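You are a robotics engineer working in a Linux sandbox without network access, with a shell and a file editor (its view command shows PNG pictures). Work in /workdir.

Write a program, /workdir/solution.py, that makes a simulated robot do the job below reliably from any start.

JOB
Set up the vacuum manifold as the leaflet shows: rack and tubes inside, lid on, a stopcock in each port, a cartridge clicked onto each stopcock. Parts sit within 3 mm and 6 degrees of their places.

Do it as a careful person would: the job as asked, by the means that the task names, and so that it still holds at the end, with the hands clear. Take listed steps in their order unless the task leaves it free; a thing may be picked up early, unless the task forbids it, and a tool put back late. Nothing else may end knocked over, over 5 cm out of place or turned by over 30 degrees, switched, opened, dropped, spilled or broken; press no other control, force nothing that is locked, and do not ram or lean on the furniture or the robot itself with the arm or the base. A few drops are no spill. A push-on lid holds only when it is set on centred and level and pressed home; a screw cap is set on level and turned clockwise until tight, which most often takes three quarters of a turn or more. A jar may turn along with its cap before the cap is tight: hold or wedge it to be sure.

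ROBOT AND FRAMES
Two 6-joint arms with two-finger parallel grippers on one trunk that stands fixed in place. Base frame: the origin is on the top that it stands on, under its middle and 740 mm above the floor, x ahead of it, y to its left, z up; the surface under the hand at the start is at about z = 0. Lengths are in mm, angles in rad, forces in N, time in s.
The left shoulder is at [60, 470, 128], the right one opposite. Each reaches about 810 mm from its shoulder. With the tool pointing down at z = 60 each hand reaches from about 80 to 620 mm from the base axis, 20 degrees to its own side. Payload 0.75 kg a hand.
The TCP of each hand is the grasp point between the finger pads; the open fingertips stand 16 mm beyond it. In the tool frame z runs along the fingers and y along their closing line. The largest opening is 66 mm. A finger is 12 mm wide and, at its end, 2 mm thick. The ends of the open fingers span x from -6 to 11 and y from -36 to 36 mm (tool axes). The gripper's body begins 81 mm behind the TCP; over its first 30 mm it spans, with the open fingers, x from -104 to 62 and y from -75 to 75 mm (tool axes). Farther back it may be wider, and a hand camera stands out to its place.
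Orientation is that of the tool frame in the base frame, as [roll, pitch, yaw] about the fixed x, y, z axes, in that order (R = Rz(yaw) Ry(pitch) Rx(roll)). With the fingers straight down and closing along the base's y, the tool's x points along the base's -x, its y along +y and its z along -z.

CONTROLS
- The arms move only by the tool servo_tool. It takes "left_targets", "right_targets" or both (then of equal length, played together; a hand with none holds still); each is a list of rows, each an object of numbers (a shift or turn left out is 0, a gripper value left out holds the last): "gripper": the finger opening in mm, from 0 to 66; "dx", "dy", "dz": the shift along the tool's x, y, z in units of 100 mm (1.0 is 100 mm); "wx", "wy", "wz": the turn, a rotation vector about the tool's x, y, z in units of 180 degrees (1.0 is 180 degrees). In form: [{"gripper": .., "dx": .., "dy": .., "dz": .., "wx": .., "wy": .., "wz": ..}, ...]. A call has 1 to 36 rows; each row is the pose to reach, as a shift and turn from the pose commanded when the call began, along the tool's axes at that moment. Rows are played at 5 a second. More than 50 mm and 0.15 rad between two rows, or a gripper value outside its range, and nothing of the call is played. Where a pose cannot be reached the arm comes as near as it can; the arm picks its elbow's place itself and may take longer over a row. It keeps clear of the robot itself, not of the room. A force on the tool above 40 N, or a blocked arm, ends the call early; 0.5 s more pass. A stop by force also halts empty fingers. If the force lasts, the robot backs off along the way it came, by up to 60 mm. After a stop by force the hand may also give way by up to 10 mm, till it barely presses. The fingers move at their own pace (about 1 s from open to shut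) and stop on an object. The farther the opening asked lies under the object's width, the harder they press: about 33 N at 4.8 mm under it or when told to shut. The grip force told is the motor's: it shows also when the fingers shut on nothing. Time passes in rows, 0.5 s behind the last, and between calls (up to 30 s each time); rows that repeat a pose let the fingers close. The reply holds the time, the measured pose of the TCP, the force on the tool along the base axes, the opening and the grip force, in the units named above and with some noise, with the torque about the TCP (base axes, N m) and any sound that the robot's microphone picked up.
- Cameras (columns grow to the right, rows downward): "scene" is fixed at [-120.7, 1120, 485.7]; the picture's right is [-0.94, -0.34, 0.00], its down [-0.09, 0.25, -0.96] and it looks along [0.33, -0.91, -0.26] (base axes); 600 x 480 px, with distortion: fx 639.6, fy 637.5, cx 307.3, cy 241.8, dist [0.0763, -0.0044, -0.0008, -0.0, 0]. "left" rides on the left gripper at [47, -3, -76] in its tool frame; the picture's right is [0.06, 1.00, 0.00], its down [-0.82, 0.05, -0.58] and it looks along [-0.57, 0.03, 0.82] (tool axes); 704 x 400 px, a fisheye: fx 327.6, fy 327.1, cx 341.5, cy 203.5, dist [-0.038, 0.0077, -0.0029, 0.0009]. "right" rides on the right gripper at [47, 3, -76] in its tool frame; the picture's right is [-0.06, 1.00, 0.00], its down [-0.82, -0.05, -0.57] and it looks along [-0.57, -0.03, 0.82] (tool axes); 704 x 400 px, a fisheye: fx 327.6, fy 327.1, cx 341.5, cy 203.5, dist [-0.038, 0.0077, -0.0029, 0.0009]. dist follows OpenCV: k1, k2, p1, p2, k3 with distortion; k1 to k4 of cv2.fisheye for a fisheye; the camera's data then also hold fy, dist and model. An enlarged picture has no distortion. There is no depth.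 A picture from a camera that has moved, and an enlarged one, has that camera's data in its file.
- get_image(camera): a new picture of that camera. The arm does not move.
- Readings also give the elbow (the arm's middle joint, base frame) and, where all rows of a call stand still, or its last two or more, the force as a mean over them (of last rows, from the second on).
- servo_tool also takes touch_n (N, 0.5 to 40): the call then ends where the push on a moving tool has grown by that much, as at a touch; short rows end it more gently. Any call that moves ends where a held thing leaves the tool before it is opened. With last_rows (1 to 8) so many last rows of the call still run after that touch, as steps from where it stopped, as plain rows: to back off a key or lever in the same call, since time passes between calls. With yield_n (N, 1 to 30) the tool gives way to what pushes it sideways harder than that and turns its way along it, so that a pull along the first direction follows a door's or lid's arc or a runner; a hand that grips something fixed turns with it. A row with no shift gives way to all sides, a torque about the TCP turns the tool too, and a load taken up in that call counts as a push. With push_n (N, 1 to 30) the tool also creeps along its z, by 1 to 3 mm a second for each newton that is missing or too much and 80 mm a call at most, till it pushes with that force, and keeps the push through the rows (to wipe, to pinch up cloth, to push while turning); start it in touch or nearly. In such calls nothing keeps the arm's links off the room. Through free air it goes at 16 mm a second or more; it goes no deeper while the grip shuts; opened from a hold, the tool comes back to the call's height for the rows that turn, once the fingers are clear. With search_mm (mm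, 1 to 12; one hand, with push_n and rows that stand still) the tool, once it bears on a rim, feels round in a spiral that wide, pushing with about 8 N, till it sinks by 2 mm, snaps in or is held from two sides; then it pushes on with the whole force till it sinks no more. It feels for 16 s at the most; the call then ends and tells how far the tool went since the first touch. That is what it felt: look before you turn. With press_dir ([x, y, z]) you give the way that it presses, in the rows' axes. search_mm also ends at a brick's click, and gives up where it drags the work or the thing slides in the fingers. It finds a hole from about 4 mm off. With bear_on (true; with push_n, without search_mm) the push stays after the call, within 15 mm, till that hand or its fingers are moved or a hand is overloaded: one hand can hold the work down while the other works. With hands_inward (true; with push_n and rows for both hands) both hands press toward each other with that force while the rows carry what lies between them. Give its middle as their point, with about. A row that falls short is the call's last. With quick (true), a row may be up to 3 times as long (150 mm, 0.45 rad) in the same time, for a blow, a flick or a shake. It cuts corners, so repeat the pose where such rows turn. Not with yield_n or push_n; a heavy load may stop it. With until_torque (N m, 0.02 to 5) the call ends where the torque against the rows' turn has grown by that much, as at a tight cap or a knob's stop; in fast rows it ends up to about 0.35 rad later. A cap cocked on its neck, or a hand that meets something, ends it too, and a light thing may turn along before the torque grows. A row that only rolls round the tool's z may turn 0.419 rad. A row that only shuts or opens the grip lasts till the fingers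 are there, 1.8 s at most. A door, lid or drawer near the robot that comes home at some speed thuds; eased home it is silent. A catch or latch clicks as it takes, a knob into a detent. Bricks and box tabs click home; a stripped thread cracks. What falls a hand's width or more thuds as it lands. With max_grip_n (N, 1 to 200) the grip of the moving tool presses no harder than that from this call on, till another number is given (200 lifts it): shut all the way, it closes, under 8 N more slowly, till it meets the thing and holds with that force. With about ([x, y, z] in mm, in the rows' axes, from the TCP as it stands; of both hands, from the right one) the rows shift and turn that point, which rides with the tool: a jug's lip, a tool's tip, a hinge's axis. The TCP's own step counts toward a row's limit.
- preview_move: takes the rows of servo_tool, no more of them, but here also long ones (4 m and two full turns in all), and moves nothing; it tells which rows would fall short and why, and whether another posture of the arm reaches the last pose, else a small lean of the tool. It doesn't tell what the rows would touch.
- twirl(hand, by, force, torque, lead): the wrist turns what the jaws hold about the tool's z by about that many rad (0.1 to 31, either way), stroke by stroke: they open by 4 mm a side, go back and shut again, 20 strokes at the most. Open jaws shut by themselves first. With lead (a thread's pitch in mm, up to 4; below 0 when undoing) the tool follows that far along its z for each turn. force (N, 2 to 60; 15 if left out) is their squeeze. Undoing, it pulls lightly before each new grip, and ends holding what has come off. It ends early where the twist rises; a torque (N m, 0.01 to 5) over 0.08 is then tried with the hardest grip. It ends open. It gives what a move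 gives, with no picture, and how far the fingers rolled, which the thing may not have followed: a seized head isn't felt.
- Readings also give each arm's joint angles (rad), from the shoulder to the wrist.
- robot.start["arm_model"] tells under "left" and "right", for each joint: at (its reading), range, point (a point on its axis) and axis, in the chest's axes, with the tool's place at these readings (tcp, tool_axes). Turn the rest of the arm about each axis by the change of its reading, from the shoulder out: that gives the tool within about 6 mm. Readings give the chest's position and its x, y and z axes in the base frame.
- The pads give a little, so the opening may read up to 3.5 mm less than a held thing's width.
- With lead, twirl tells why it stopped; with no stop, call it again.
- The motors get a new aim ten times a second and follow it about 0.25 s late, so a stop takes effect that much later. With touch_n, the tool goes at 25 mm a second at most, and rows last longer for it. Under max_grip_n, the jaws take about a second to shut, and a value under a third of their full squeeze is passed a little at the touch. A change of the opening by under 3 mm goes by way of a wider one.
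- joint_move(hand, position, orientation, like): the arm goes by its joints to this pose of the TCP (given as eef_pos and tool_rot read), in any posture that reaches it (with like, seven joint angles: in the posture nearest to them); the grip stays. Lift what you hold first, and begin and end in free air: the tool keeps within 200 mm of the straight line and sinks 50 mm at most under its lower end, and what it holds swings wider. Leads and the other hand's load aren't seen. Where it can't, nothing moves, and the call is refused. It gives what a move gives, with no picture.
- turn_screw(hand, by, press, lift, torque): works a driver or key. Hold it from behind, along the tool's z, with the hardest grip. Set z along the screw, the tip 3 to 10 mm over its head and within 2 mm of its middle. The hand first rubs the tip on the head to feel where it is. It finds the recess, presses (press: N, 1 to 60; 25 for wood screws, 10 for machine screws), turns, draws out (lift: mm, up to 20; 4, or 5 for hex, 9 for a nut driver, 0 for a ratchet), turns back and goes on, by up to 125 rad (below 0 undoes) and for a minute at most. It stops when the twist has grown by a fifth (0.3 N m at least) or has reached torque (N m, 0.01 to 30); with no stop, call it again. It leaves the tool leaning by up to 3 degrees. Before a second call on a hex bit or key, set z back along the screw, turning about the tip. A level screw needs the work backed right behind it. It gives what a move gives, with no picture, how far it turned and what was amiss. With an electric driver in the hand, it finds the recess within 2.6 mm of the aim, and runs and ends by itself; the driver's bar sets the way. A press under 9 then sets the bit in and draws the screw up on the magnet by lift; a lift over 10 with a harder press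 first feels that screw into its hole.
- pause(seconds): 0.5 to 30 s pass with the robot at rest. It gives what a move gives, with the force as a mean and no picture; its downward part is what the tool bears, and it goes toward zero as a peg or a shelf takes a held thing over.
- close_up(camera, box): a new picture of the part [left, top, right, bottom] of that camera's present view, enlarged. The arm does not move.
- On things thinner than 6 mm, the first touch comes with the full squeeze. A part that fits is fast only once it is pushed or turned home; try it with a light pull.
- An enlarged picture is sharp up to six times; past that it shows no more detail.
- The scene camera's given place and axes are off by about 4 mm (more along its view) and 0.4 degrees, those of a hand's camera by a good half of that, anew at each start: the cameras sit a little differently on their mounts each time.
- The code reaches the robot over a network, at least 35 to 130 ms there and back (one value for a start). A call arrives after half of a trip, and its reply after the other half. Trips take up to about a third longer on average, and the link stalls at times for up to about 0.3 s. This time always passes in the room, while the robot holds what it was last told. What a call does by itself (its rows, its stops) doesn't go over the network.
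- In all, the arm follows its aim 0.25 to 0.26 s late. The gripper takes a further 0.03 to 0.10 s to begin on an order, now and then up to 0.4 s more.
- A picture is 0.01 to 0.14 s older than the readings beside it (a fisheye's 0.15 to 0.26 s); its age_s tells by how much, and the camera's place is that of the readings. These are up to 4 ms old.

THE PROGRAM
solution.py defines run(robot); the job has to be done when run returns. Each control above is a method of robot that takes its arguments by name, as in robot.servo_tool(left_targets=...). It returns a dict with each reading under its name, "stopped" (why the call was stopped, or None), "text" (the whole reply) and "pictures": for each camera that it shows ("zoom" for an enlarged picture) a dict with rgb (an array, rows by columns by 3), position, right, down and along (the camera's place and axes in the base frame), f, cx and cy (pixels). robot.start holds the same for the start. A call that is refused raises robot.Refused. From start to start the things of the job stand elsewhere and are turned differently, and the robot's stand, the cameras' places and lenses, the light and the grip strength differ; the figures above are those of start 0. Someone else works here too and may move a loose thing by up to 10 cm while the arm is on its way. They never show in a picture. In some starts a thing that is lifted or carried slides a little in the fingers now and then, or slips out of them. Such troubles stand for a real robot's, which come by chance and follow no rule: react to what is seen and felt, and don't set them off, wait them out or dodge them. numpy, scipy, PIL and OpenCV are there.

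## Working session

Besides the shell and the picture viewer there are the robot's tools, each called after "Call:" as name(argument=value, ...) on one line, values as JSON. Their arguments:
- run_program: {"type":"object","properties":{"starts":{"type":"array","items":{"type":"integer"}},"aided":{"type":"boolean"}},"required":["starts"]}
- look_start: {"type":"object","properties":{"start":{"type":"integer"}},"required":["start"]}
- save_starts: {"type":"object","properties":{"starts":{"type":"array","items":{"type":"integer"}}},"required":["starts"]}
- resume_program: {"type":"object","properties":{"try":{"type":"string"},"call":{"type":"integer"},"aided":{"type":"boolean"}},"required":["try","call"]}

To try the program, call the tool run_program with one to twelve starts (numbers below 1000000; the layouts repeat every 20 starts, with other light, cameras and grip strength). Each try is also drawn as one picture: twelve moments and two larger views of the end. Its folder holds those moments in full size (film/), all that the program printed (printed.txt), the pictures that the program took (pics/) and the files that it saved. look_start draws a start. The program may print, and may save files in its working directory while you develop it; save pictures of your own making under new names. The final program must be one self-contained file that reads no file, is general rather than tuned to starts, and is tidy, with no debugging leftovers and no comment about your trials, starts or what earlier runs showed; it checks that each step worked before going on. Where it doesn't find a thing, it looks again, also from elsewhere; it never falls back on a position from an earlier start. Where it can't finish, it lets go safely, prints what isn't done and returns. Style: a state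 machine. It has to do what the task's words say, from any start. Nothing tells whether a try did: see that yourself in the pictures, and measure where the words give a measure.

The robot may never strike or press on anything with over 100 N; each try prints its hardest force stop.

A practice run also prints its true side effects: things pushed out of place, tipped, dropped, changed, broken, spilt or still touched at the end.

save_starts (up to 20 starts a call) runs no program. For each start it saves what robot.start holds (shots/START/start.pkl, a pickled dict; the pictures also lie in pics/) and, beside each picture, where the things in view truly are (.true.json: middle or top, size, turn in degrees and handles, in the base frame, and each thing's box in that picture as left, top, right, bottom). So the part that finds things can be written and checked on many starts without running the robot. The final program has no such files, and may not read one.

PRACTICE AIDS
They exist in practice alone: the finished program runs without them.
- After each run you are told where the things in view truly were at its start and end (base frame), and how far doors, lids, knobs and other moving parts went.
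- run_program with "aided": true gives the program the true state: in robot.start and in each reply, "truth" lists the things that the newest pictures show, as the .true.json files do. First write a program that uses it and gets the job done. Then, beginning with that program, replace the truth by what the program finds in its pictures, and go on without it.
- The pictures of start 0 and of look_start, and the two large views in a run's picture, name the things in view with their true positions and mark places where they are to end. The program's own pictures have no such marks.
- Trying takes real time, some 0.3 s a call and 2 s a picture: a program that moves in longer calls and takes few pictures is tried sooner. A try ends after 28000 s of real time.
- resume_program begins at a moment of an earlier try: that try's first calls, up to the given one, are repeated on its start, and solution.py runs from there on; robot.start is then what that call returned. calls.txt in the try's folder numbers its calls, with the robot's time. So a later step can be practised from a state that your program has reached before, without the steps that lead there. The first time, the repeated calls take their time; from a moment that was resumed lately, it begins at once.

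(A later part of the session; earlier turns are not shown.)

Call:
run_program(starts=[100,101,102,103,104,105,107,108])

```text
start 100: the program ran to its end; ended at 737 s after 305 calls; force stops 0; side effects: none; picture: runs/032_start100/film.png
truly, at the start (base frame, mm): vacuum tank middle [281.0, 13.0, 61.0], turned -87.0 degrees; collection rack middle [174.0, 279.0, 52.0], turned -93.0 degrees; collection tube middle [293.0, 335.0, 49.0], turned -93.0 degrees; collection tube middle [289.0, 273.0, 49.0], turned -93.0 degrees; collection tube middle [286.0, 211.0, 49.0], turned -93.0 degrees; collection tube middle [377.0, 330.0, 49.0], turned -93.0 degrees; collection tube middle [374.0, 268.0, 49.0], turned -93.0 degrees; collection tube middle [371.0, 206.0, 49.0], turned -93.0 degrees; manifold lid middle [195.0, -280.0, 24.0], turned -90.0 degrees; stopcock middle [430.0, 72.0, 19.0], turned -172.0 degrees; stopcock middle [405.0, -465.0, 19.0], turned -166.0 degrees; stopcock middle [454.0, -10.0, 19.0], turned 162.0 degrees; stopcock middle [568.0, -374.0, 19.0], turned -7.0 degrees; stopcock middle [191.0, -94.0, 19.0], turned 79.0 degrees; stopcock middle [445.0, -149.0, 19.0], turned -94.0 degrees; extraction cartridge middle [49.0, -107.0, 9.0], turned -32.0 degrees
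truly, at the end (base frame, mm): vacuum tank middle [281.0, 13.0, 61.0], turned -87.0 degrees; collection rack middle [291.0, 11.0, 63.0], turned -87.0 degrees; collection tube middle [292.0, -11.0, 64.0], turned -177.0 degrees; collection tube middle [290.0, 32.0, 64.0], turned -177.0 degrees; collection tube middle [288.0, 63.0, 64.0], turned -147.0 degrees; collection tube middle [294.0, -41.0, 64.0], turned 175.0 degrees; collection tube middle [295.0, -72.0, 64.0], turned -177.0 degrees; collection tube middle [287.0, 92.0, 64.0], turned 174.0 degrees; manifold lid middle [291.0, 13.0, 134.0], turned -87.0 degrees; stopcock middle [430.0, 72.0, 19.0], turned -172.0 degrees; stopcock middle [405.0, -465.0, 19.0], turned -166.0 degrees; stopcock middle [454.0, -10.0, 19.0], turned 162.0 degrees; stopcock middle [568.0, -374.0, 19.0], turned -7.0 degrees; stopcock middle [191.0, -94.0, 19.0], turned 79.0 degrees; stopcock middle [445.0, -149.0, 19.0], turned -94.0 degrees; extraction cartridge middle [49.0, -107.0, 9.0], turned -32.0 degrees
/workdir/src/c_vis.py:61: RuntimeWarning: invalid value encountered in cast
  return self.free[np.clip(pixels[..., 1], 0, rows - 1).astype(int), np.clip(pixels[..., 0], 0, columns - 1).astype(int)]
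^^^^^^^^^^^^^^^^^^^^
  File "/workdir/src/c_vis.py", line 61, in shows
    return self.free[np.clip(pixels[..., 1], 0, rows - 1).astype(int), np.clip(pixels[..., 0], 0, columns - 1).astype(int)]
           ~~~~~~~~~^^^^^^^^^^^^^^^^^^^^^^^^^^^^^^^^^^^^^^^^^^^^^^^^^^^^^^^^^^^^^^^^^^^^^^^^^^^^^^^^^^^^^^^^^^^^^^^^^^^^^^^
IndexError: index -9223372036854775808 is out of bounds for axis 0 with size 704

cpu 182 [1, 6, 1, 0, 0] troubles 0

start 101: the program ran to its end; ended at 1480 s after 573 calls; force stops 0; side effects: none; picture: runs/032_start101/film.png
truly, at the start (base frame, mm): vacuum tank middle [334.0, -5.0, 61.0], turned -87.0 degrees; collection rack middle [155.0, 2.0, 48.0], turned -78.0 degrees; collection tube middle [363.0, 332.0, 49.0], turned -89.0 degrees; collection tube middle [364.0, 270.0, 49.0], turned -89.0 degrees; collection tube middle [365.0, 208.0, 49.0], turned -89.0 degrees; collection tube middle [448.0, 333.0, 49.0], turned -89.0 degrees; collection tube middle [449.0, 271.0, 49.0], turned -89.0 degrees; collection tube middle [450.0, 209.0, 49.0], turned -89.0 degrees; manifold lid middle [245.0, -280.0, 24.0], turned -90.0 degrees; stopcock middle [451.0, 46.0, 19.0], turned -142.0 degrees; stopcock middle [76.0, -149.0, 19.0], turned 59.0 degrees; stopcock middle [447.0, -127.0, 19.0], turned 83.0 degrees; stopcock middle [241.0, -36.0, 19.0], turned 27.0 degrees; stopcock middle [321.0, -284.0, 23.0], turned 68.0 degrees; stopcock middle [485.0, -334.0, 23.0], turned -63.0 degrees; extraction cartridge middle [446.0, 109.0, 9.0], turned -85.0 degrees
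truly, at the end (base frame, mm): vacuum tank middle [334.0, -5.0, 61.0], turned -87.0 degrees; collection rack middle [344.0, -5.0, 63.0], turned -87.0 degrees; collection tube middle [346.0, -57.0, 64.0], turned -166.0 degrees; collection tube middle [345.0, -26.0, 64.0], turned -151.0 degrees; collection tube middle [341.0, 47.0, 64.0], turned -176.0 degrees; collection tube middle [349.0, -87.0, 64.0], turned -7.0 degrees; collection tube middle [343.0, 17.0, 64.0], turned -177.0 degrees; collection tube middle [339.0, 77.0, 64.0], turned -176.0 degrees; manifold lid middle [343.0, -5.0, 134.0], turned 93.0 degrees; stopcock middle [335.0, 76.0, 151.0], turned -89.0 degrees; stopcock middle [76.0, -149.0, 19.0], turned 59.0 degrees; stopcock middle [341.0, -27.0, 151.0], turned -86.0 degrees; stopcock middle [337.0, 46.0, 151.0], turned -87.0 degrees; stopcock middle [344.0, -88.0, 151.0], turned -87.0 degrees; stopcock middle [343.0, -58.0, 151.0], turned -87.0 degrees; extraction cartridge middle [446.0, 109.0, 9.0], turned -85.0 degrees
cpu 321 [1, 6, 1, 5, 0] troubles 2

start 102: the program ran to its end; ended at 808 s after 328 calls; force stops 0; side effects: spe tube0 is still touched; picture: runs/032_start102/film.png
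truly, at the start (base frame, mm): vacuum tank middle [190.0, -66.0, 61.0], turned -174.0 degrees; collection rack middle [250.0, 270.0, 52.0], turned -90.0 degrees; collection tube middle [365.0, 332.0, 49.0], turned -90.0 degrees; collection tube middle [365.0, 270.0, 49.0], turned -90.0 degrees; collection tube middle [365.0, 208.0, 49.0], turned -90.0 degrees; collection tube middle [450.0, 332.0, 49.0], turned -90.0 degrees; collection tube middle [450.0, 270.0, 49.0], turned -90.0 degrees; collection tube middle [450.0, 208.0, 49.0], turned -90.0 degrees; manifold lid middle [245.0, -280.0, 24.0], turned -90.0 degrees; stopcock middle [482.0, -42.0, 19.0], turned 29.0 degrees; stopcock middle [420.0, -31.0, 19.0], turned 145.0 degrees; stopcock middle [137.0, -303.0, 5.0], turned -85.0 degrees; stopcock middle [131.0, -284.0, 19.0], turned 72.0 degrees; stopcock middle [332.0, -249.0, 23.0], turned -17.0 degrees; stopcock middle [447.0, -467.0, 19.0], turned 55.0 degrees; extraction cartridge middle [416.0, 39.0, 9.0], turned -5.0 degrees
truly, at the end (base frame, mm): vacuum tank middle [190.0, -66.0, 61.0], turned -174.0 degrees; collection rack middle [192.0, -75.0, 63.0], turned -174.0 degrees; collection tube middle [113.0, -83.0, 141.0], turned 96.0 degrees; collection tube middle [243.0, -69.0, 64.0], turned -114.0 degrees; collection tube middle [214.0, -73.0, 64.0], turned -94.0 degrees; collection tube middle [170.0, -78.0, 64.0], turned -84.0 degrees; collection tube middle [141.0, -80.0, 64.0], turned -75.0 degrees; collection tube middle [273.0, -66.0, 64.0], turned -105.0 degrees; manifold lid middle [245.0, -280.0, 24.0], turned -90.0 degrees; stopcock middle [482.0, -42.0, 19.0], turned 29.0 degrees; stopcock middle [420.0, -31.0, 19.0], turned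 145.0 degrees; stopcock middle [137.0, -303.0, 5.0], turned -85.0 degrees; stopcock middle [131.0, -284.0, 19.0], turned 72.0 degrees; stopcock middle [332.0, -249.0, 23.0], turned -17.0 degrees; stopcock middle [447.0, -467.0, 19.0], turned 55.0 degrees; extraction cartridge middle [416.0, 39.0, 9.0], turned -5.0 degrees
cpu 191 [1, 5, 0, 0, 0] troubles 23

start 103: the program ran to its end; ended at 1434 s after 572 calls; force stops 0; side effects: none; picture: runs/032_start103/film.png
truly, at the start (base frame, mm): vacuum tank middle [335.0, -5.0, 61.0], turned -90.0 degrees; collection rack middle [234.0, 278.0, 52.0], turned -97.0 degrees; collection tube middle [356.0, 325.0, 49.0], turned -97.0 degrees; collection tube middle [348.0, 263.0, 49.0], turned -97.0 degrees; collection tube middle [340.0, 202.0, 49.0], turned -97.0 degrees; collection tube middle [440.0, 314.0, 49.0], turned -97.0 degrees; collection tube middle [432.0, 253.0, 49.0], turned -97.0 degrees; collection tube middle [424.0, 191.0, 49.0], turned -97.0 degrees; manifold lid middle [245.0, -280.0, 24.0], turned -90.0 degrees; stopcock middle [214.0, 46.0, 19.0], turned -118.0 degrees; stopcock middle [485.0, -241.0, 9.0], turned -92.0 degrees; stopcock middle [251.0, -3.0, 19.0], turned 38.0 degrees; stopcock middle [521.0, -525.0, 19.0], turned 160.0 degrees; stopcock middle [432.0, -129.0, 19.0], turned -168.0 degrees; stopcock middle [349.0, -148.0, 19.0], turned -32.0 degrees; extraction cartridge middle [604.0, -295.0, 9.0], turned -133.0 degrees
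truly, at the end (base frame, mm): vacuum tank middle [335.0, -5.0, 61.0], turned -90.0 degrees; collection rack middle [346.0, -7.0, 63.0], turned 90.0 degrees; collection tube middle [345.0, -28.0, 64.0], turned 180.0 degrees; collection tube middle [346.0, -90.0, 64.0], turned 0.0 degrees; collection tube middle [346.0, 45.0, 64.0], turned -180.0 degrees; collection tube middle [345.0, -59.0, 64.0], turned 179.0 degrees; manifold lid middle [346.0, -6.0, 134.0], turned 90.0 degrees; stopcock middle [342.0, 76.0, 151.0], turned -89.0 degrees; stopcock middle [485.0, -241.0, 9.0], turned -92.0 degrees; stopcock middle [342.0, 16.0, 151.0], turned -89.0 degrees; stopcock middle [342.0, -88.0, 151.0], turned -90.0 degrees; stopcock middle [342.0, -58.0, 151.0], turned -86.0 degrees; stopcock middle [342.0, -28.0, 151.0], turned -91.0 degrees; extraction cartridge middle [604.0, -295.0, 9.0], turned -133.0 degrees; extraction cartridge middle [433.0, -16.0, 8.0], turned 71.0 degrees; extraction cartridge middle [407.0, -271.0, 12.0], turned 29.0 degrees
cpu 389 [1, 6, 1, 5, 0] troubles 19

start 104: the program ran to its end; ended at 1403 s after 568 calls; force stops 0; side effects: none; picture: runs/032_start104/film.png
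truly, at the start (base frame, mm): vacuum tank middle [333.0, 7.0, 61.0], turned -173.0 degrees; collection rack middle [181.0, 258.0, 52.0], turned -96.0 degrees; collection tube middle [302.0, 307.0, 49.0], turned -96.0 degrees; collection tube middle [295.0, 245.0, 49.0], turned -96.0 degrees; collection tube middle [288.0, 183.0, 49.0], turned -96.0 degrees; collection tube middle [387.0, 297.0, 49.0], turned -96.0 degrees; collection tube middle [380.0, 236.0, 49.0], turned -96.0 degrees; collection tube middle [373.0, 174.0, 49.0], turned -96.0 degrees; manifold lid middle [245.0, -280.0, 24.0], turned -90.0 degrees; stopcock middle [120.0, -135.0, 19.0], turned -70.0 degrees; stopcock middle [531.0, -397.0, 12.0], turned 85.0 degrees; stopcock middle [411.0, -96.0, 19.0], turned -167.0 degrees; stopcock middle [487.0, -26.0, 19.0], turned -56.0 degrees; stopcock middle [406.0, -301.0, 23.0], turned -155.0 degrees; stopcock middle [322.0, -156.0, 19.0], turned -50.0 degrees; extraction cartridge middle [405.0, -242.0, 12.0], turned -23.0 degrees
truly, at the end (base frame, mm): vacuum tank middle [333.0, 7.0, 61.0], turned -173.0 degrees; collection rack middle [335.0, 0.0, 63.0], turned 7.0 degrees; collection tube middle [357.0, 2.0, 64.0], turned 97.0 degrees; collection tube middle [253.0, -10.0, 64.0], turned -92.0 degrees; collection tube middle [283.0, -6.0, 64.0], turned -84.0 degrees; collection tube middle [416.0, 9.0, 64.0], turned -60.0 degrees; collection tube middle [313.0, -2.0, 64.0], turned -94.0 degrees; collection tube middle [386.0, 6.0, 64.0], turned -94.0 degrees; manifold lid middle [334.0, -3.0, 134.0], turned 6.0 degrees; stopcock middle [252.0, -9.0, 151.0], turned -174.0 degrees; stopcock middle [531.0, -397.0, 12.0], turned 85.0 degrees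; stopcock middle [385.0, 6.0, 151.0], turned -175.0 degrees; stopcock middle [311.0, -2.0, 151.0], turned -175.0 degrees; stopcock middle [415.0, 10.0, 151.0], turned -173.0 degrees; stopcock middle [281.0, -5.0, 151.0], turned -174.0 degrees; extraction cartridge middle [405.0, -242.0, 12.0], turned -23.0 degrees
cpu 388 [1, 6, 1, 5, 0] troubles 21

start 105: the program ran to its end; ended at 996 s after 375 calls; force stops 0; side effects: none; picture: runs/032_start105/film.png
truly, at the start (base frame, mm): vacuum tank middle [280.0, 9.0, 61.0], turned -89.0 degrees; collection rack middle [184.0, 273.0, 52.0], turned -93.0 degrees; collection tube middle [302.0, 329.0, 49.0], turned -93.0 degrees; collection tube middle [298.0, 267.0, 49.0], turned -93.0 degrees; collection tube middle [295.0, 205.0, 49.0], turned -93.0 degrees; collection tube middle [387.0, 324.0, 49.0], turned -93.0 degrees; collection tube middle [383.0, 262.0, 49.0], turned -93.0 degrees; collection tube middle [380.0, 200.0, 49.0], turned -93.0 degrees; manifold lid middle [195.0, -280.0, 24.0], turned -90.0 degrees; stopcock middle [120.0, -13.0, 19.0], turned 52.0 degrees; stopcock middle [423.0, -22.0, 19.0], turned -27.0 degrees; stopcock middle [434.0, -112.0, 19.0], turned -177.0 degrees; stopcock middle [73.0, -213.0, 19.0], turned -131.0 degrees; stopcock middle [174.0, -15.0, 19.0], turned -160.0 degrees; stopcock middle [120.0, -212.0, 19.0], turned -31.0 degrees; extraction cartridge middle [378.0, -270.0, 41.0], turned 28.0 degrees
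truly, at the end (base frame, mm): vacuum tank middle [280.0, 9.0, 61.0], turned -89.0 degrees; collection rack middle [288.0, 7.0, 63.0], turned -89.0 degrees; collection tube middle [289.0, -46.0, 64.0], turned 161.0 degrees; collection tube middle [287.0, 88.0, 64.0], turned -169.0 degrees; collection tube middle [287.0, 58.0, 64.0], turned -170.0 degrees; collection tube middle [289.0, -76.0, 64.0], turned -179.0 degrees; collection tube middle [288.0, 28.0, 64.0], turned -179.0 degrees; collection tube middle [289.0, -16.0, 64.0], turned -179.0 degrees; manifold lid middle [195.0, -280.0, 24.0], turned -90.0 degrees; stopcock middle [120.0, -13.0, 19.0], turned 52.0 degrees; stopcock middle [423.0, -22.0, 19.0], turned -27.0 degrees; stopcock middle [434.0, -112.0, 19.0], turned -177.0 degrees; stopcock middle [73.0, -213.0, 19.0], turned -131.0 degrees; stopcock middle [174.0, -15.0, 19.0], turned -160.0 degrees; stopcock middle [120.0, -212.0, 19.0], turned -31.0 degrees; extraction cartridge middle [378.0, -270.0, 41.0], turned 28.0 degrees
cpu 243 [1, 6, 0, 0, 0] troubles 0

start 107: the program ran to its end; ended at 1064 s after 420 calls; force stops 0; side effects: none; picture: runs/032_start107/film.png
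truly, at the start (base frame, mm): vacuum tank middle [226.0, 6.0, 61.0], turned -60.0 degrees; collection rack middle [252.0, 269.0, 52.0], turned -90.0 degrees; collection tube middle [366.0, 332.0, 49.0], turned -90.0 degrees; collection tube middle [367.0, 270.0, 49.0], turned -90.0 degrees; collection tube middle [368.0, 208.0, 49.0], turned -90.0 degrees; collection tube middle [451.0, 333.0, 49.0], turned -90.0 degrees; collection tube middle [452.0, 271.0, 49.0], turned -90.0 degrees; collection tube middle [453.0, 209.0, 49.0], turned -90.0 degrees; manifold lid middle [245.0, -280.0, 24.0], turned -90.0 degrees; stopcock middle [475.0, 100.0, 19.0], turned 99.0 degrees; stopcock middle [546.0, -429.0, 19.0], turned -5.0 degrees; stopcock middle [491.0, -128.0, 19.0], turned 94.0 degrees; stopcock middle [418.0, -149.0, 12.0], turned 76.0 degrees; stopcock middle [368.0, -68.0, 19.0], turned -55.0 degrees; stopcock middle [498.0, -240.0, 23.0], turned 28.0 degrees; extraction cartridge middle [461.0, -59.0, 9.0], turned 69.0 degrees
truly, at the end (base frame, mm): vacuum tank middle [226.0, 6.0, 61.0], turned -60.0 degrees; collection rack middle [235.0, 9.0, 63.0], turned -60.0 degrees; collection tube middle [225.0, 28.0, 64.0], turned -150.0 degrees; collection tube middle [210.0, 55.0, 64.0], turned -150.0 degrees; collection tube middle [194.0, 81.0, 64.0], turned -150.0 degrees; collection tube middle [277.0, -62.0, 64.0], turned -151.0 degrees; collection tube middle [262.0, -36.0, 64.0], turned -150.0 degrees; collection tube middle [246.0, -10.0, 64.0], turned -151.0 degrees; manifold lid middle [235.0, 10.0, 134.0], turned -60.0 degrees; stopcock middle [242.0, -11.0, 151.0], turned -61.0 degrees; stopcock middle [206.0, 53.0, 151.0], turned -60.0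 degrees; stopcock middle [257.0, -37.0, 151.0], turned -61.0 degrees; stopcock middle [418.0, -149.0, 12.0], turned 76.0 degrees; stopcock middle [220.0, 27.0, 151.0], turned -61.0 degrees; stopcock middle [272.0, -64.0, 151.0], turned -60.0 degrees; extraction cartridge middle [461.0, -59.0, 9.0], turned 69.0 degrees
cpu 306 [1, 6, 1, 5, 0] troubles 17

start 108: the program ran to its end; ended at 1660 s after 661 calls; force stops 0; side effects: none; picture: runs/032_start108/film.png
truly, at the start (base frame, mm): vacuum tank middle [417.0, -35.0, 61.0], turned -18.0 degrees; collection rack middle [277.0, 233.0, 52.0], turned -96.0 degrees; collection tube middle [398.0, 284.0, 49.0], turned -96.0 degrees; collection tube middle [392.0, 222.0, 49.0], turned -96.0 degrees; collection tube middle [386.0, 160.0, 49.0], turned -96.0 degrees; collection tube middle [482.0, 275.0, 49.0], turned -96.0 degrees; collection tube middle [476.0, 214.0, 49.0], turned -96.0 degrees; collection tube middle [470.0, 152.0, 49.0], turned -96.0 degrees; manifold lid middle [295.0, -330.0, 24.0], turned -90.0 degrees; stopcock middle [456.0, -411.0, 9.0], turned 107.0 degrees; stopcock middle [166.0, -278.0, 19.0], turned -64.0 degrees; stopcock middle [315.0, -181.0, 19.0], turned 62.0 degrees; stopcock middle [247.0, 52.0, 19.0], turned 129.0 degrees; stopcock middle [376.0, -199.0, 19.0], turned 40.0 degrees; stopcock middle [474.0, -317.0, 23.0], turned -100.0 degrees; extraction cartridge middle [539.0, -324.0, 12.0], turned 180.0 degrees
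truly, at the end (base frame, mm): vacuum tank middle [417.0, -35.0, 61.0], turned -18.0 degrees; collection rack middle [419.0, -26.0, 63.0], turned 161.0 degrees; collection tube middle [369.0, -8.0, 64.0], turned -138.0 degrees; collection tube middle [398.0, -20.0, 64.0], turned -128.0 degrees; collection tube middle [341.0, 1.0, 64.0], turned -108.0 degrees; collection tube middle [469.0, -42.0, 64.0], turned -119.0 degrees; collection tube middle [439.0, -33.0, 64.0], turned 19.0 degrees; manifold lid middle [420.0, -25.0, 134.0], turned -18.0 degrees; stopcock middle [468.0, -44.0, 151.0], turned -18.0 degrees; stopcock middle [341.0, -3.0, 151.0], turned -18.0 degrees; stopcock middle [496.0, -54.0, 151.0], turned -17.0 degrees; stopcock middle [369.0, -13.0, 151.0], turned -19.0 degrees; stopcock middle [398.0, -22.0, 151.0], turned -16.0 degrees; stopcock middle [474.0, -317.0, 23.0], turned -100.0 degrees; extraction cartridge middle [539.0, -324.0, 13.0], turned 180.0 degrees; extraction cartridge middle [545.0, -384.0, 17.0], turned -114.0 degrees
cpu 393 [1, 6, 1, 5, 0] troubles 0
```

```bash
cd /workdir; ls; wc -l src/*.py; ls runs | tail -12; cat solution.py; cat harness.py
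```

```text
__pycache__
alltrue.py
an1.py
an2.py
an3.py
an4.py
an5.py
an6.py
an7.py
an8.py
an9.py
bun.py
calib1.pkl
dry.py
dv.py
harness.py
lib.py
m1.py
m2.py
m3.py
m4.py
m5.py
meas.py
mont.py
orth.py
pics
runs
see.py
shots
solution.py
src
src_bak1
start0
sub.py
t1.py
t10.py
t11.py
t12.py
t13.py
t14.py
t2.py
t3.py
t4.py
t5.py
t6.py
t7.py
t8.py
t9.py
v
vis.py
  220 src/a_geo.py
  123 src/b_mod.py
  157 src/c_vis.py
  101 src/d_filter.py
  153 src/e_arm.py
  298 src/f_world.py
   97 src/g_plan.py
   99 src/h_eye.py
  219 src/i_grasp.py
  362 src/j_job.py
 1829 total
028_start80
029_start80
030_start80
031_start80
032_start100
032_start101
032_start102
032_start103
032_start104
032_start105
032_start107
032_start108
import sys; sys.path.insert(0,'/workdir')
from harness import *
def run(robot):
    drive(robot)
from dv import *
import dv,traceback
real_print=print
class Spy:
    verbose=False
    def __init__(s,robot,log,n=0): s.r=robot;s.start=robot.start;s.n=n;s.log=log;s.t=0;s.last=robot.start
    def __getattr__(s,k):
        f=getattr(s.r,k)
        if not callable(f) or k=='Refused': return f
        def call(**kw):
            r=f(**kw);s.n+=1;s.t=r.get('time_s',s.t);s.last=r
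            if r.get('stopped'): s.log('    STOP '+str(r['stopped'])[:150])
            if k=='servo_tool':
                side='left' if 'left_targets' in kw else 'right';s.log(f"      {s.n} {len(kw[side+'_targets'])}r f{r1(r[side+'_contact_force'])} z{r[side+'_eef_pos'][2]}") if s.verbose else None
            odd=[l for l in r['text'].splitlines() if l.strip() and not l.startswith(('left','right','chest','time'))]
            if odd and k!='close_up': s.log(f'    TEXT {s.n} '+' | '.join(odd)[:200])
            if k=='close_up' and 'truth' in r: pickle.dump(r['truth'],open(f'st/t{Recorder.me.n:03d}.pkl','wb'))
            return r
        return call
_track=World.track
def track(self,pic,th,*a,**k):
    self.lastfit=None;r=_track(self,pic,th,*a,**k);f=self.lastfit;self.lastfit=None
    if r is not None and f and hasattr(Recorder,'me'): Recorder.me.notes.append(f"{th.kind[:5] if ' ' not in th.kind else th.kind[0]+'T'}{'*'*isinstance(th.parent,Arm)}{'+' if r else '-'}{f.matched*10:.0f}"+('' if r else f'(c{f.colour:.1f}l{f.least:.1f}s{f.surprise:.0f})'))
    return r
_locate=World.locate
def locate(self,*a,**k):
    f=_locate(self,*a,**k);self.lastfit=max(f,self.lastfit,key=lambda f:f.merit) if getattr(self,'lastfit',None) else f;return f
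World.track=track;World.locate=locate
def r1(v): return '('+' '.join(f'{x:.1f}' for x in v)+')'
def drive(robot,resume=None,stop=lambda job,name:False,hook=None):
    out=open('log.txt','w',buffering=1);log=lambda s:real_print(s,file=out);spy=Spy(robot,log);dv.print=lambda s:log('!! '+s)
    if resume: job,name,spy.n=restore(resume,spy);state=getattr(job,name)
    if not resume: job=Job(spy);state=job.begin
    rec=Recorder(job);rec.notes=[];job.log=None
    if hook: state=hook(job,spy,log) or state
    while state:
        name=state.__name__;rec.save(f'c{spy.n:04d}',(job,name,spy.n));n0,p0=spy.n,rec.n;rec.notes.clear()
        if stop(job,name): break
        if name=='choose' and not resume and not hasattr(rec,'found'):
            rec.found=1;pickle.dump([(t.kind,t.pose) for t in job.world.things],open('world.pkl','wb'));log('FOUND '+str([len(job.world.all(k)) for k in COUNTS]))
        def wrapped(state=state):
            try: return state()
            except (Trouble,robot.Refused): raise
            except Exception: log(traceback.format_exc());raise
        wrapped.__name__=name;cpu=time.process_time()
        try: state=job.step(wrapped)
        except Exception: real_print(traceback.format_exc()[-400:]);state=None
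        m=job.move;o=f'c{n0} p{p0} {spy.t:.0f}s {name} '
        if m and name=='choose': o+=f'== {m.part.kind} at {r1(m.part.middle)} {m.arm.side} cost {m.cost:.1f} tilt {np.arccos(-m.grip[2,2])/DEG:.0f} seat {r1(m.seat.local[:3,3])}{"" if m.seat.final else " RELAY"} '
        if m and name in('approach','close_in','grasp','lift'): 
            d=between(inverse(m.grip),m.part.seen_from(m.arm)[0]);o+=f'{r1(d[:3])}{r1(d[3:]/DEG)} gap {m.arm.gap:.1f} '
        if m and name in('carry','align','insert','right','lay','press','release','check'): d=job.astray();o+=f'{r1(d[:3])}{r1(d[3:]/DEG)} '
        if time.process_time()-cpu>5: o+=f'cpu{time.process_time()-cpu:.0f} '
        log(o+' '.join(rec.notes))
    rec.save('end',job)
    real_print('cpu',round(time.process_time()),[len(job.seated(k)) for k in SEATS],'troubles',sum(v for k,v in job.count.items() if k[0]=='trouble'))
    return job,spy
```

```bash
cd /workdir; cat src/a_*.py src/b_*.py
```

```text
"""Sets up the vacuum manifold: rack, tubes, lid, stopcocks, cartridges, in that order.

Things are found by fitting the edges of simple solid models to hand-camera close-ups. One Kalman
filter holds their poses together with the arms' joint errors and the cameras' mounting errors.
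A state machine (class Job) takes each part through look, grasp, carry, align, insert and check.
Lengths are in mm, angles in rad, forces in N.
"""
import itertools
from collections import Counter, namedtuple
from functools import lru_cache

import cv2
import numpy as np
from scipy.optimize import linear_sum_assignment
from scipy.sparse.csgraph import dijkstra

DEG = np.pi / 180
X, Y, Z = np.eye(3)
RANDOM = np.random.default_rng(0)


class Trouble(Exception):
    """A step did not work."""


# ---------------------------------------------------------------- poses (single or stacked)

def norm(v):
    return np.linalg.norm(v, axis=-1)


def unit(v):
    v = np.asarray(v, float)
    return v / (norm(v)[..., None] + 1e-12)


def skew(v):
    return np.cross(np.eye(3), np.asarray(v, float)[..., None, :])


def pose(shift=(0, 0, 0), turn=(0, 0, 0)):
    """The pose with this origin and rotation vector."""
    shift, turn = np.broadcast_arrays(np.asarray(shift, float), np.asarray(turn, float))
    angle, k = norm(turn)[..., None, None], skew(unit(turn))
    T = np.zeros(shift.shape[:-1] + (4, 4))
    T[..., :3, :3] = np.eye(3) + np.sin(angle) * k + (1 - np.cos(angle)) * k @ k
    T[..., :3, 3], T[..., 3, 3] = shift, 1
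    return T


def turned(axis, angle):
    return pose(turn=np.multiply.outer(angle, axis))


def inverse(T):
    return np.linalg.inv(T)


def carry(T, points):
    return np.asarray(points, float) @ np.swapaxes(T[..., :3, :3], -1, -2) + T[..., None, :3, 3]


def place(T, point):
    return T[..., :3, :3] @ np.asarray(point, float) + T[..., :3, 3]


def nudged(T, step):
    """T shifted by step[:3] and turned about its own origin by step[3:], both in the outer axes."""
    step = np.asarray(step, float)
    out = pose(turn=step[..., 3:]) @ T
    out[..., :3, 3] = T[..., :3, 3] + step[..., :3]
    return out


def between(A, B):
    """The step that nudges A to B."""
    return np.r_[B[:3, 3] - A[:3, 3], cv2.Rodrigues(B[:3, :3] @ A[:3, :3].T)[0].ravel()]


def scatter(S, shape):
    return RANDOM.multivariate_normal(np.zeros(6), S, shape, check_valid='ignore')


def heading(v):
    return np.arctan2(v[..., 1], v[..., 0])


def grid(*axes):
    return np.array(list(itertools.product(*axes)), float)


def pointing(yaw, tilt):
    """The tool turned fingers down and back towards yaw; tilt > 0 swings the fingers that way."""
    return turned(Z, yaw) @ turned(Y, np.pi - np.asarray(tilt))


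# ---------------------------------------------------------------- solids

PAINT = {  # brightness, red - green, yellow - blue: against the table top
    'white': (.25, 0, 0), 'metal': (.05, 0, 0), 'pale': (-.1, 0, 0), 'grey': (-.35, 0, 0), 'dark': (-1, 0, 0), 'hole': (-1.5, 0, 0),
    'blue': (-.4, -.25, -.5), 'green': (-.5, -.45, .1), 'red': (-.4, .65, .37), 'cream': (.05, .06, .17),
    'brass': (-.2, .25, .6)}


class Block:
    """A box in the frame `on`; with top = (x0, y0, x1, y1) it tapers to that rectangle."""

    def __init__(self, low, high, paint='dark', creases=True, top=None, on=np.eye(4)):
        self.paint, self.creases = paint, creases
        ends = [(low[0], low[1], high[0], high[1]), top or (low[0], low[1], high[0], high[1])]
        c = carry(on, [[[(ends[k][2 * i], ends[k][2 * j + 1], (low[2], high[2])[k]) for k in (0, 1)]
                        for j in (0, 1)] for i in (0, 1)])
        self.corners, self.size = c.reshape(-1, 3), max(np.subtract(high, low))
        faces = [np.take(c, side, axis) for axis in range(3) for side in (0, 1)]
        normals = unit([np.cross(f[1, 0] - f[0, 0], f[0, 1] - f[0, 0]) for f in faces])
        middles = np.array([f.mean((0, 1)) for f in faces])
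        self.normals = normals * np.sign(((middles - self.corners.mean(0)) * normals).sum(1))[:, None]
        self.levels = (middles * self.normals).sum(1)
        self.rims = [(np.take(np.take(c, j, b), i, a), 2 * a + i, 2 * b + j)
                     for a, b in ((0, 1), (0, 2), (1, 2)) for i in (0, 1) for j in (0, 1)]

    def edges(self, eye, step):
        """Runs of (points, tangents, outward directions) on the edges that face the eye."""
        facing = self.normals @ eye > self.levels
        for (a, b), f, g in self.rims:
            if self.paint == 'glass' or facing[f] != facing[g] or (facing[f] and self.creases):
                n = int(norm(b - a) / step + .7)
                along = (np.arange(n)[:, None] + .5) / max(n, 1)
                yield a + along * (b - a), unit(b - a) + 0 * along, self.normals[f] + self.normals[g] + 0 * along

    def hit(self, eye, rays, shrink):
        """Where eye + t * ray enters the solid."""
        slope = self.normals @ rays.T + 1e-12
        t = (self.levels - shrink - self.normals @ eye)[:, None] / slope
        enter, leave = np.where(slope < 0, t, -np.inf).max(0), np.where(slope > 0, t, np.inf).min(0)
        return np.where((enter < leave) & (leave > 0), enter, np.inf)

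    def distance(self, points):
        out = self.normals @ points.T - self.levels[:, None]
        out = np.maximum(out[0::2], out[1::2])
        return np.sqrt((np.maximum(out, 0) ** 2).sum(0)) + np.minimum(out.max(0), 0)


class Rod:
    """A cylinder from a to b; ends tells which of its two circles show as edges."""

    def __init__(self, a, b, radius, paint='dark', ends=(True, True)):
        self.a, self.b, self.radius, self.paint, self.ends = np.array(a, float), np.array(b, float), radius, paint, ends
        self.length, self.axis = norm(self.b - self.a), unit(self.b - self.a)
        u = unit(np.cross(self.axis, Y if abs(self.axis[1]) < .9 else X))
        self.across = np.array([u, np.cross(self.axis, u)])
        self.corners = np.concatenate([end + radius * self.ring(8) for end in (self.a, self.b)])

    def ring(self, n):
        angle = (np.arange(n) + .5) * 2 * np.pi / n
        return np.c_[np.cos(angle), np.sin(angle)] @ self.across

    def edges(self, eye, step):
        ring, flat = self.ring(max(int(2 * np.pi * self.radius / step), 4)), self.length < .1
        for end, out, shows in zip((self.a, self.b), (-self.axis, self.axis), self.ends):
            if shows:
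                seen = ring[((ring @ (eye - end) > self.radius) & (not flat)) | (out @ (eye - end) > 0)]
                yield end + self.radius * seen, np.cross(self.axis, seen), seen + out * (not flat)
        aside = (eye - self.a) @ self.across.T @ self.across
        if not flat and norm(aside) > self.radius:
            n, cos = int(self.length / step + .7), self.radius / norm(aside)
            along = (np.arange(n)[:, None] + .5) / max(n, 1)
            for side in (-1, 1):
                out = unit(aside) * cos + side * np.cross(self.axis, unit(aside)) * np.sqrt(1 - cos * cos)
                yield self.a + self.radius * out + along * (self.b - self.a), self.axis + 0 * along, out + 0 * along

    def hit(self, eye, rays, shrink):
        start, aside, slope = self.across @ (eye - self.a), rays @ self.across.T, rays @ self.axis + 1e-12
        a, b = (aside * aside).sum(1) + 1e-12, aside @ start
        square = b * b - a * (start @ start - (self.radius - shrink) ** 2)
        root, inset = np.sqrt(np.maximum(square, 0)), min(shrink, self.length / 3)
        caps = (np.array([[inset], [self.length - inset]]) - self.axis @ (eye - self.a)) / slope
        enter, leave = np.maximum((-b - root) / a, caps.min(0)), np.minimum((-b + root) / a, caps.max(0))
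        return np.where((square > 0) & (enter < leave) & (leave > 0), enter, np.inf)

    def distance(self, points):
        u, v, w = np.r_[self.across, [self.axis]] @ (points - self.a).T
        out, past = np.hypot(u, v) - self.radius, np.abs(w - self.length / 2) - self.length / 2
        return np.hypot(np.maximum(out, 0), np.maximum(past, 0)) + np.minimum(np.maximum(out, past), 0)


def slab(x, y, z0, z1, paint='dark', creases=True, at=(0, 0)):
    return Block((at[0] - x, at[1] - y, z0), (at[0] + x, at[1] + y, z1), paint, creases)


def post(radius, z0, z1, paint='dark', ends=(True, True), at=(0, 0)):
    return Rod((*at, z0), (*at, z1), radius, paint, ends)


def disc(radius, z, paint='hole', at=(0, 0)):
    return post(radius, z - .02, z + .04, paint, (False, True), at)


def first_hit(solids, eye, points, shrink=0.):
    """How far along each sight line to the points the first opaque solid comes."""
    return np.min([s.hit(eye, points - eye, shrink) for s in solids if s.paint != 'glass'], 0)


def shade(solids, eye, points):
    """The colour along each sight line, paler for each pane of glass in front."""
    t, glass = np.array([s.hit(eye, points - eye, 0) for s in solids]), np.array([s.paint == 'glass' for s in solids])
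    first, paints = t[~glass].min(0), np.array([PAINT[s.paint] for s in solids if s.paint != 'glass'])
    return paints[t[~glass].argmin(0)] * (np.isfinite(first) * .55 ** (t[glass] < first).sum(0))[:, None]


def outline(solids, eye, step):
    """Visible edge points with their tangents, outward directions and the colour step going inward."""
    points, tangents, out = (np.concatenate(column) for column in zip(*(run for s in solids for run in s.edges(eye, step))))
    side = unit(np.cross(tangents, points - eye))
    side *= np.where((side * out).sum(1) < 0, -1, 1)[:, None]
    seen = first_hit(solids, eye, points, .1) > 1 - .15 / norm(points - eye)
    points, tangents, side = points[seen], tangents[seen], side[seen]
    contrast = np.subtract(*np.split(shade(solids, eye, np.r_[points - .3 * side, points + .3 * side]), 2))
    contrast[norm(contrast[:, 1:]) > .2, 0] = 0
    return points, tangents, side, contrast


# ---------------------------------------------------------------- the things (origins at bottom centre)

SLOTS = (-82, -52, -22, 22, 52, 82)
OPEN = 66
BARS = (18.5, 103.5)
LEAN = turned(X, 60 * DEG)  # the leaflet's


def tray(*bars):
    rims = [slab(2.5, 122, 3, 11, 'dark', False, (x, 0)) for x in (-162, 162)]
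    rims += [slab(159.5, 2.5, 3, 11, 'dark', False, (0, y)) for y in (-119.5, 119.5)]
    return [slab(161, 118.5, 0, 4, 'dark', False), *rims, *bars]


def printed(left, bottom, width, height, paint, slant=0., depths=(0, .5)):
    """A patch on the leaflet."""
    shear = np.eye(4)
    shear[1, 0] = slant
    return Block((0, 0, depths[0]), (width, height, depths[1]), paint, False, on=LEAN @ pose((left, bottom, 0)) @ shear)


SHAPES = {
    'tank': [slab(112, 46, 3, 14.5, 'dark', False), slab(108, 42, 0, 3, 'dark', False),
             *(slab(112, 4.8, 14.5, 121, 'glass', at=(0, y)) for y in (-41.1, 41.1)),
             *(slab(4.5, 36.3, 14.5, 121, 'glass', at=(x, 0)) for x in (-107.5, 107.5)),
             Rod((-86.4, -46, 30), (-86.4, -52, 30), 6.8, 'brass'), Rod((-86.4, -52, 30), (-86.4, -66, 30), 3.3, 'brass'),
             Rod((86, -46, 39.5), (86, -58, 39.5), 16, 'white'), Block((-42, -46.3, 4.5), (42, -46, 13), 'white', False)],
    'rack': [slab(99, 33, 0, 4, 'blue'), slab(99, 13.6, 4, 9.5, 'blue'), slab(99, 20, 50, 55, 'blue'),
             *(slab(2, 11.2, 9.5, 50, 'blue', at=(x, 0)) for x in (-97, 0, 97)), slab(7.8, 6.8, 55, 96, 'blue'),
             *(disc(8.5, z, 'blue', (x, 0)) for x in SLOTS for z in (9.5, 55))],
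    'tube': [post(8, 0, 90, 'white'), disc(7, 90, 'white')],
    'lid': [slab(101, 35, 0, 8, 'white', False), slab(111.8, 45.8, 8, 16, 'white'), slab(7.6, 15.5, 16, 40, 'white'),
            *(post(7.75, 16, 29.7, 'metal', (False, True), (x, 0)) for x in SLOTS), *(disc(4.4, 29.7, 'pale', (x, 0)) for x in SLOTS)],
    'stopcock': [post(2.9, 0, 11, 'cream', (True, False)), post(6.2, 11, 36.9, 'cream'),
                 Rod((0, 7.5, 18), (0, -8.6, 18), 4, 'red'), Block((-1.4, -13.9, 12), (1.4, -8.6, 23.9), 'red', False)],
    'cartridge': [post(2.15, 0, 8, 'white', (True, False)), post(7.8, 8, 54, 'white', (True, False)),
                  post(7.82, 54, 66, 'green'), post(7.8, 66, 72, 'white', (False, False)), post(10, 72, 74, 'white')],
    'tube tray': tray(*(slab(16.2, 90, 4, 35, at=(x, 0)) for x in BARS)),
    'parts tray': tray(slab(11.3, 112, 4, 18, at=(BARS[0], 0)), slab(13.5, 112, 4, 32, at=(BARS[1], 0)),
                       *(disc(r, z, 'hole', (x, y)) for r, z, x in zip((3.2, 8.2), (18, 32), BARS) for y in range(-95, 96, 38))),
    'leaflet': [printed(-210, 1, 420, 302, 'white', 0, (-3, 0)), printed(-198, 279, 268, 19, 'pale'), printed(109, 50, 92, 39, 'pale'),
                *(printed(x, y, 11, 22, 'dark') for x, y in ((-201, 249), (-97, 249), (6, 249), (109, 249), (-200, 114), (-97, 114))),
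                *(printed(*patch, -.25) for patch in ((-198, 172, 93, 61, 'grey'), (-95, 172, 93, 61, 'pale'), (8, 172, 93, 61, 'pale'),
                                                      (111, 168, 93, 75, 'pale'), (-196, 31, 91, 60, 'pale'),
                                                      (-85, 27, 73, 48, 'pale'), (7, 38, 92, 62, 'grey')))],
}
SEATS = {  # in the leaflet's order: the owner, the places on it, how deep the part goes in
    'rack': ('tank', [(0, 0, 14.5)], 106.5),
    'tube': ('rack', [(x, 0, 4) for x in SLOTS], 51),
    'lid': ('tank', [(0, 0, 114)], 7),
    'stopcock': ('lid', [(x, 0, 18.8) for x in SLOTS], 11),
    'cartridge': ('stopcock', [(0, 0, 28.7)], 8.2)}
STATIONS = {  # where a part can stand to be gripped anew
    'tube': ('tube tray', [(x, y, 4) for x in BARS for y in (-62, 0, 62)], 31),
    'stopcock': ('parts tray', [(BARS[0], y, 7) for y in range(-95, 96, 38)], 11),
    'cartridge': ('parts tray', [(BARS[1], y, 4) for y in range(-95, 96, 38)], 28)}
POLE = [post(50, 0, 115), Rod((-10, 0, 110), (-298, 0, 1000), 26)]


@lru_cache(None)
def bounds(kind):
    corners = np.concatenate([solid.corners for solid in SHAPES[kind]])
    return Block(corners.min(0), corners.max(0))


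def fingers(gap, length, base, tip, end=16):
    """Both fingers in the tool frame, from their sections (x0, y0, x1, y1) beyond the jaw's face."""
    def section(corners, side):
        y0, y1 = sorted(side * (gap / 2 + y) for y in corners[1::2])
        return corners[0], y0, corners[2], y1
    return [Block((*section(base, side)[:2], 16 - length), (*section(base, side)[2:], end), 'dark', False, section(tip, side))
            for side in (-1, 1)]


SHAPES['fingertips'] = fingers(OPEN, 20, (-9, 1.8, 11.7, 11.5), (-1.5, -.1, 8.4, 1.5))


def jaws(gap):
    """All of the hand that its camera has in view."""
    return fingers(gap, 62, (-26, 3.5, 22, 27), (-2, 0, 8.5, 2)) + fingers(gap, 80, (-45, 8, 26, 52), (-25, 5, 22, 36), -41)


# ---------------------------------------------------------------- an arm's kinematics (single or stacked)

SHOULDERS = {'left': (60, 470, 128), 'right': (60, -470, 128)}
LINKS = ((0, 0, 0), (0, 0, 0), (60, 0, 300), (0, 0, 300), (0, 0, 0), (0, 0, 0))
AXES = np.array([Z, Y, Y, Z, Y, Z])
HAND = 199.7
LOWEST = np.array([-2.9, -1.7, .25, -2.9, .25, -2.9])
HIGHEST = np.array([2.9, 1.15, 2.7, 2.9, 2.15, 2.9])


def frames(side, q):
    """The frame behind each joint, and last the tool's."""
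    T, out = pose(SHOULDERS[side]), []
    for i, (link, axis) in enumerate(zip(LINKS, AXES)):
        T = T @ pose(link, np.multiply.outer(q[..., i], axis))
        out.append(T)
    return np.array(out + [T @ pose(HAND * Z)])


def jacobian(side, q):
    F = frames(side, q)
    axes = np.einsum('nij,nj->ni', F[:6, :3, :3], AXES)
    return np.c_[np.cross(axes, F[6, :3, 3] - F[:6, :3, 3]), axes].T


def joints(side, T):
    """The elbow-up joint angles for a tool pose; not a number beyond the arm's length."""
    wrist = place(T, -HAND * Z) - SHOULDERS[side]
    upper, fore, bend = norm(LINKS[2]), norm(LINKS[3]), np.arctan2(LINKS[2][0], LINKS[2][2])
    cos = (norm(wrist) ** 2 - upper ** 2 - fore ** 2) / (2 * upper * fore)
    elbow = np.arccos(np.where(np.abs(cos) < 1, cos, np.nan))
    lean = np.arctan2(norm(wrist[..., :2]), wrist[..., 2]) - np.arctan2(fore * np.sin(elbow), upper + fore * cos)
    M = turned(Y, -lean - elbow) @ turned(Z, -heading(wrist)) @ T
    return np.stack([heading(wrist), lean - bend, elbow + bend, heading(M[..., 2]),
                     np.arccos(np.clip(M[..., 2, 2], -1, 1)), np.arctan2(M[..., 2, 1], -M[..., 2, 0])], -1)


def within(q):
    return ((q > LOWEST) & (q < HIGHEST)).all(-1)
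```

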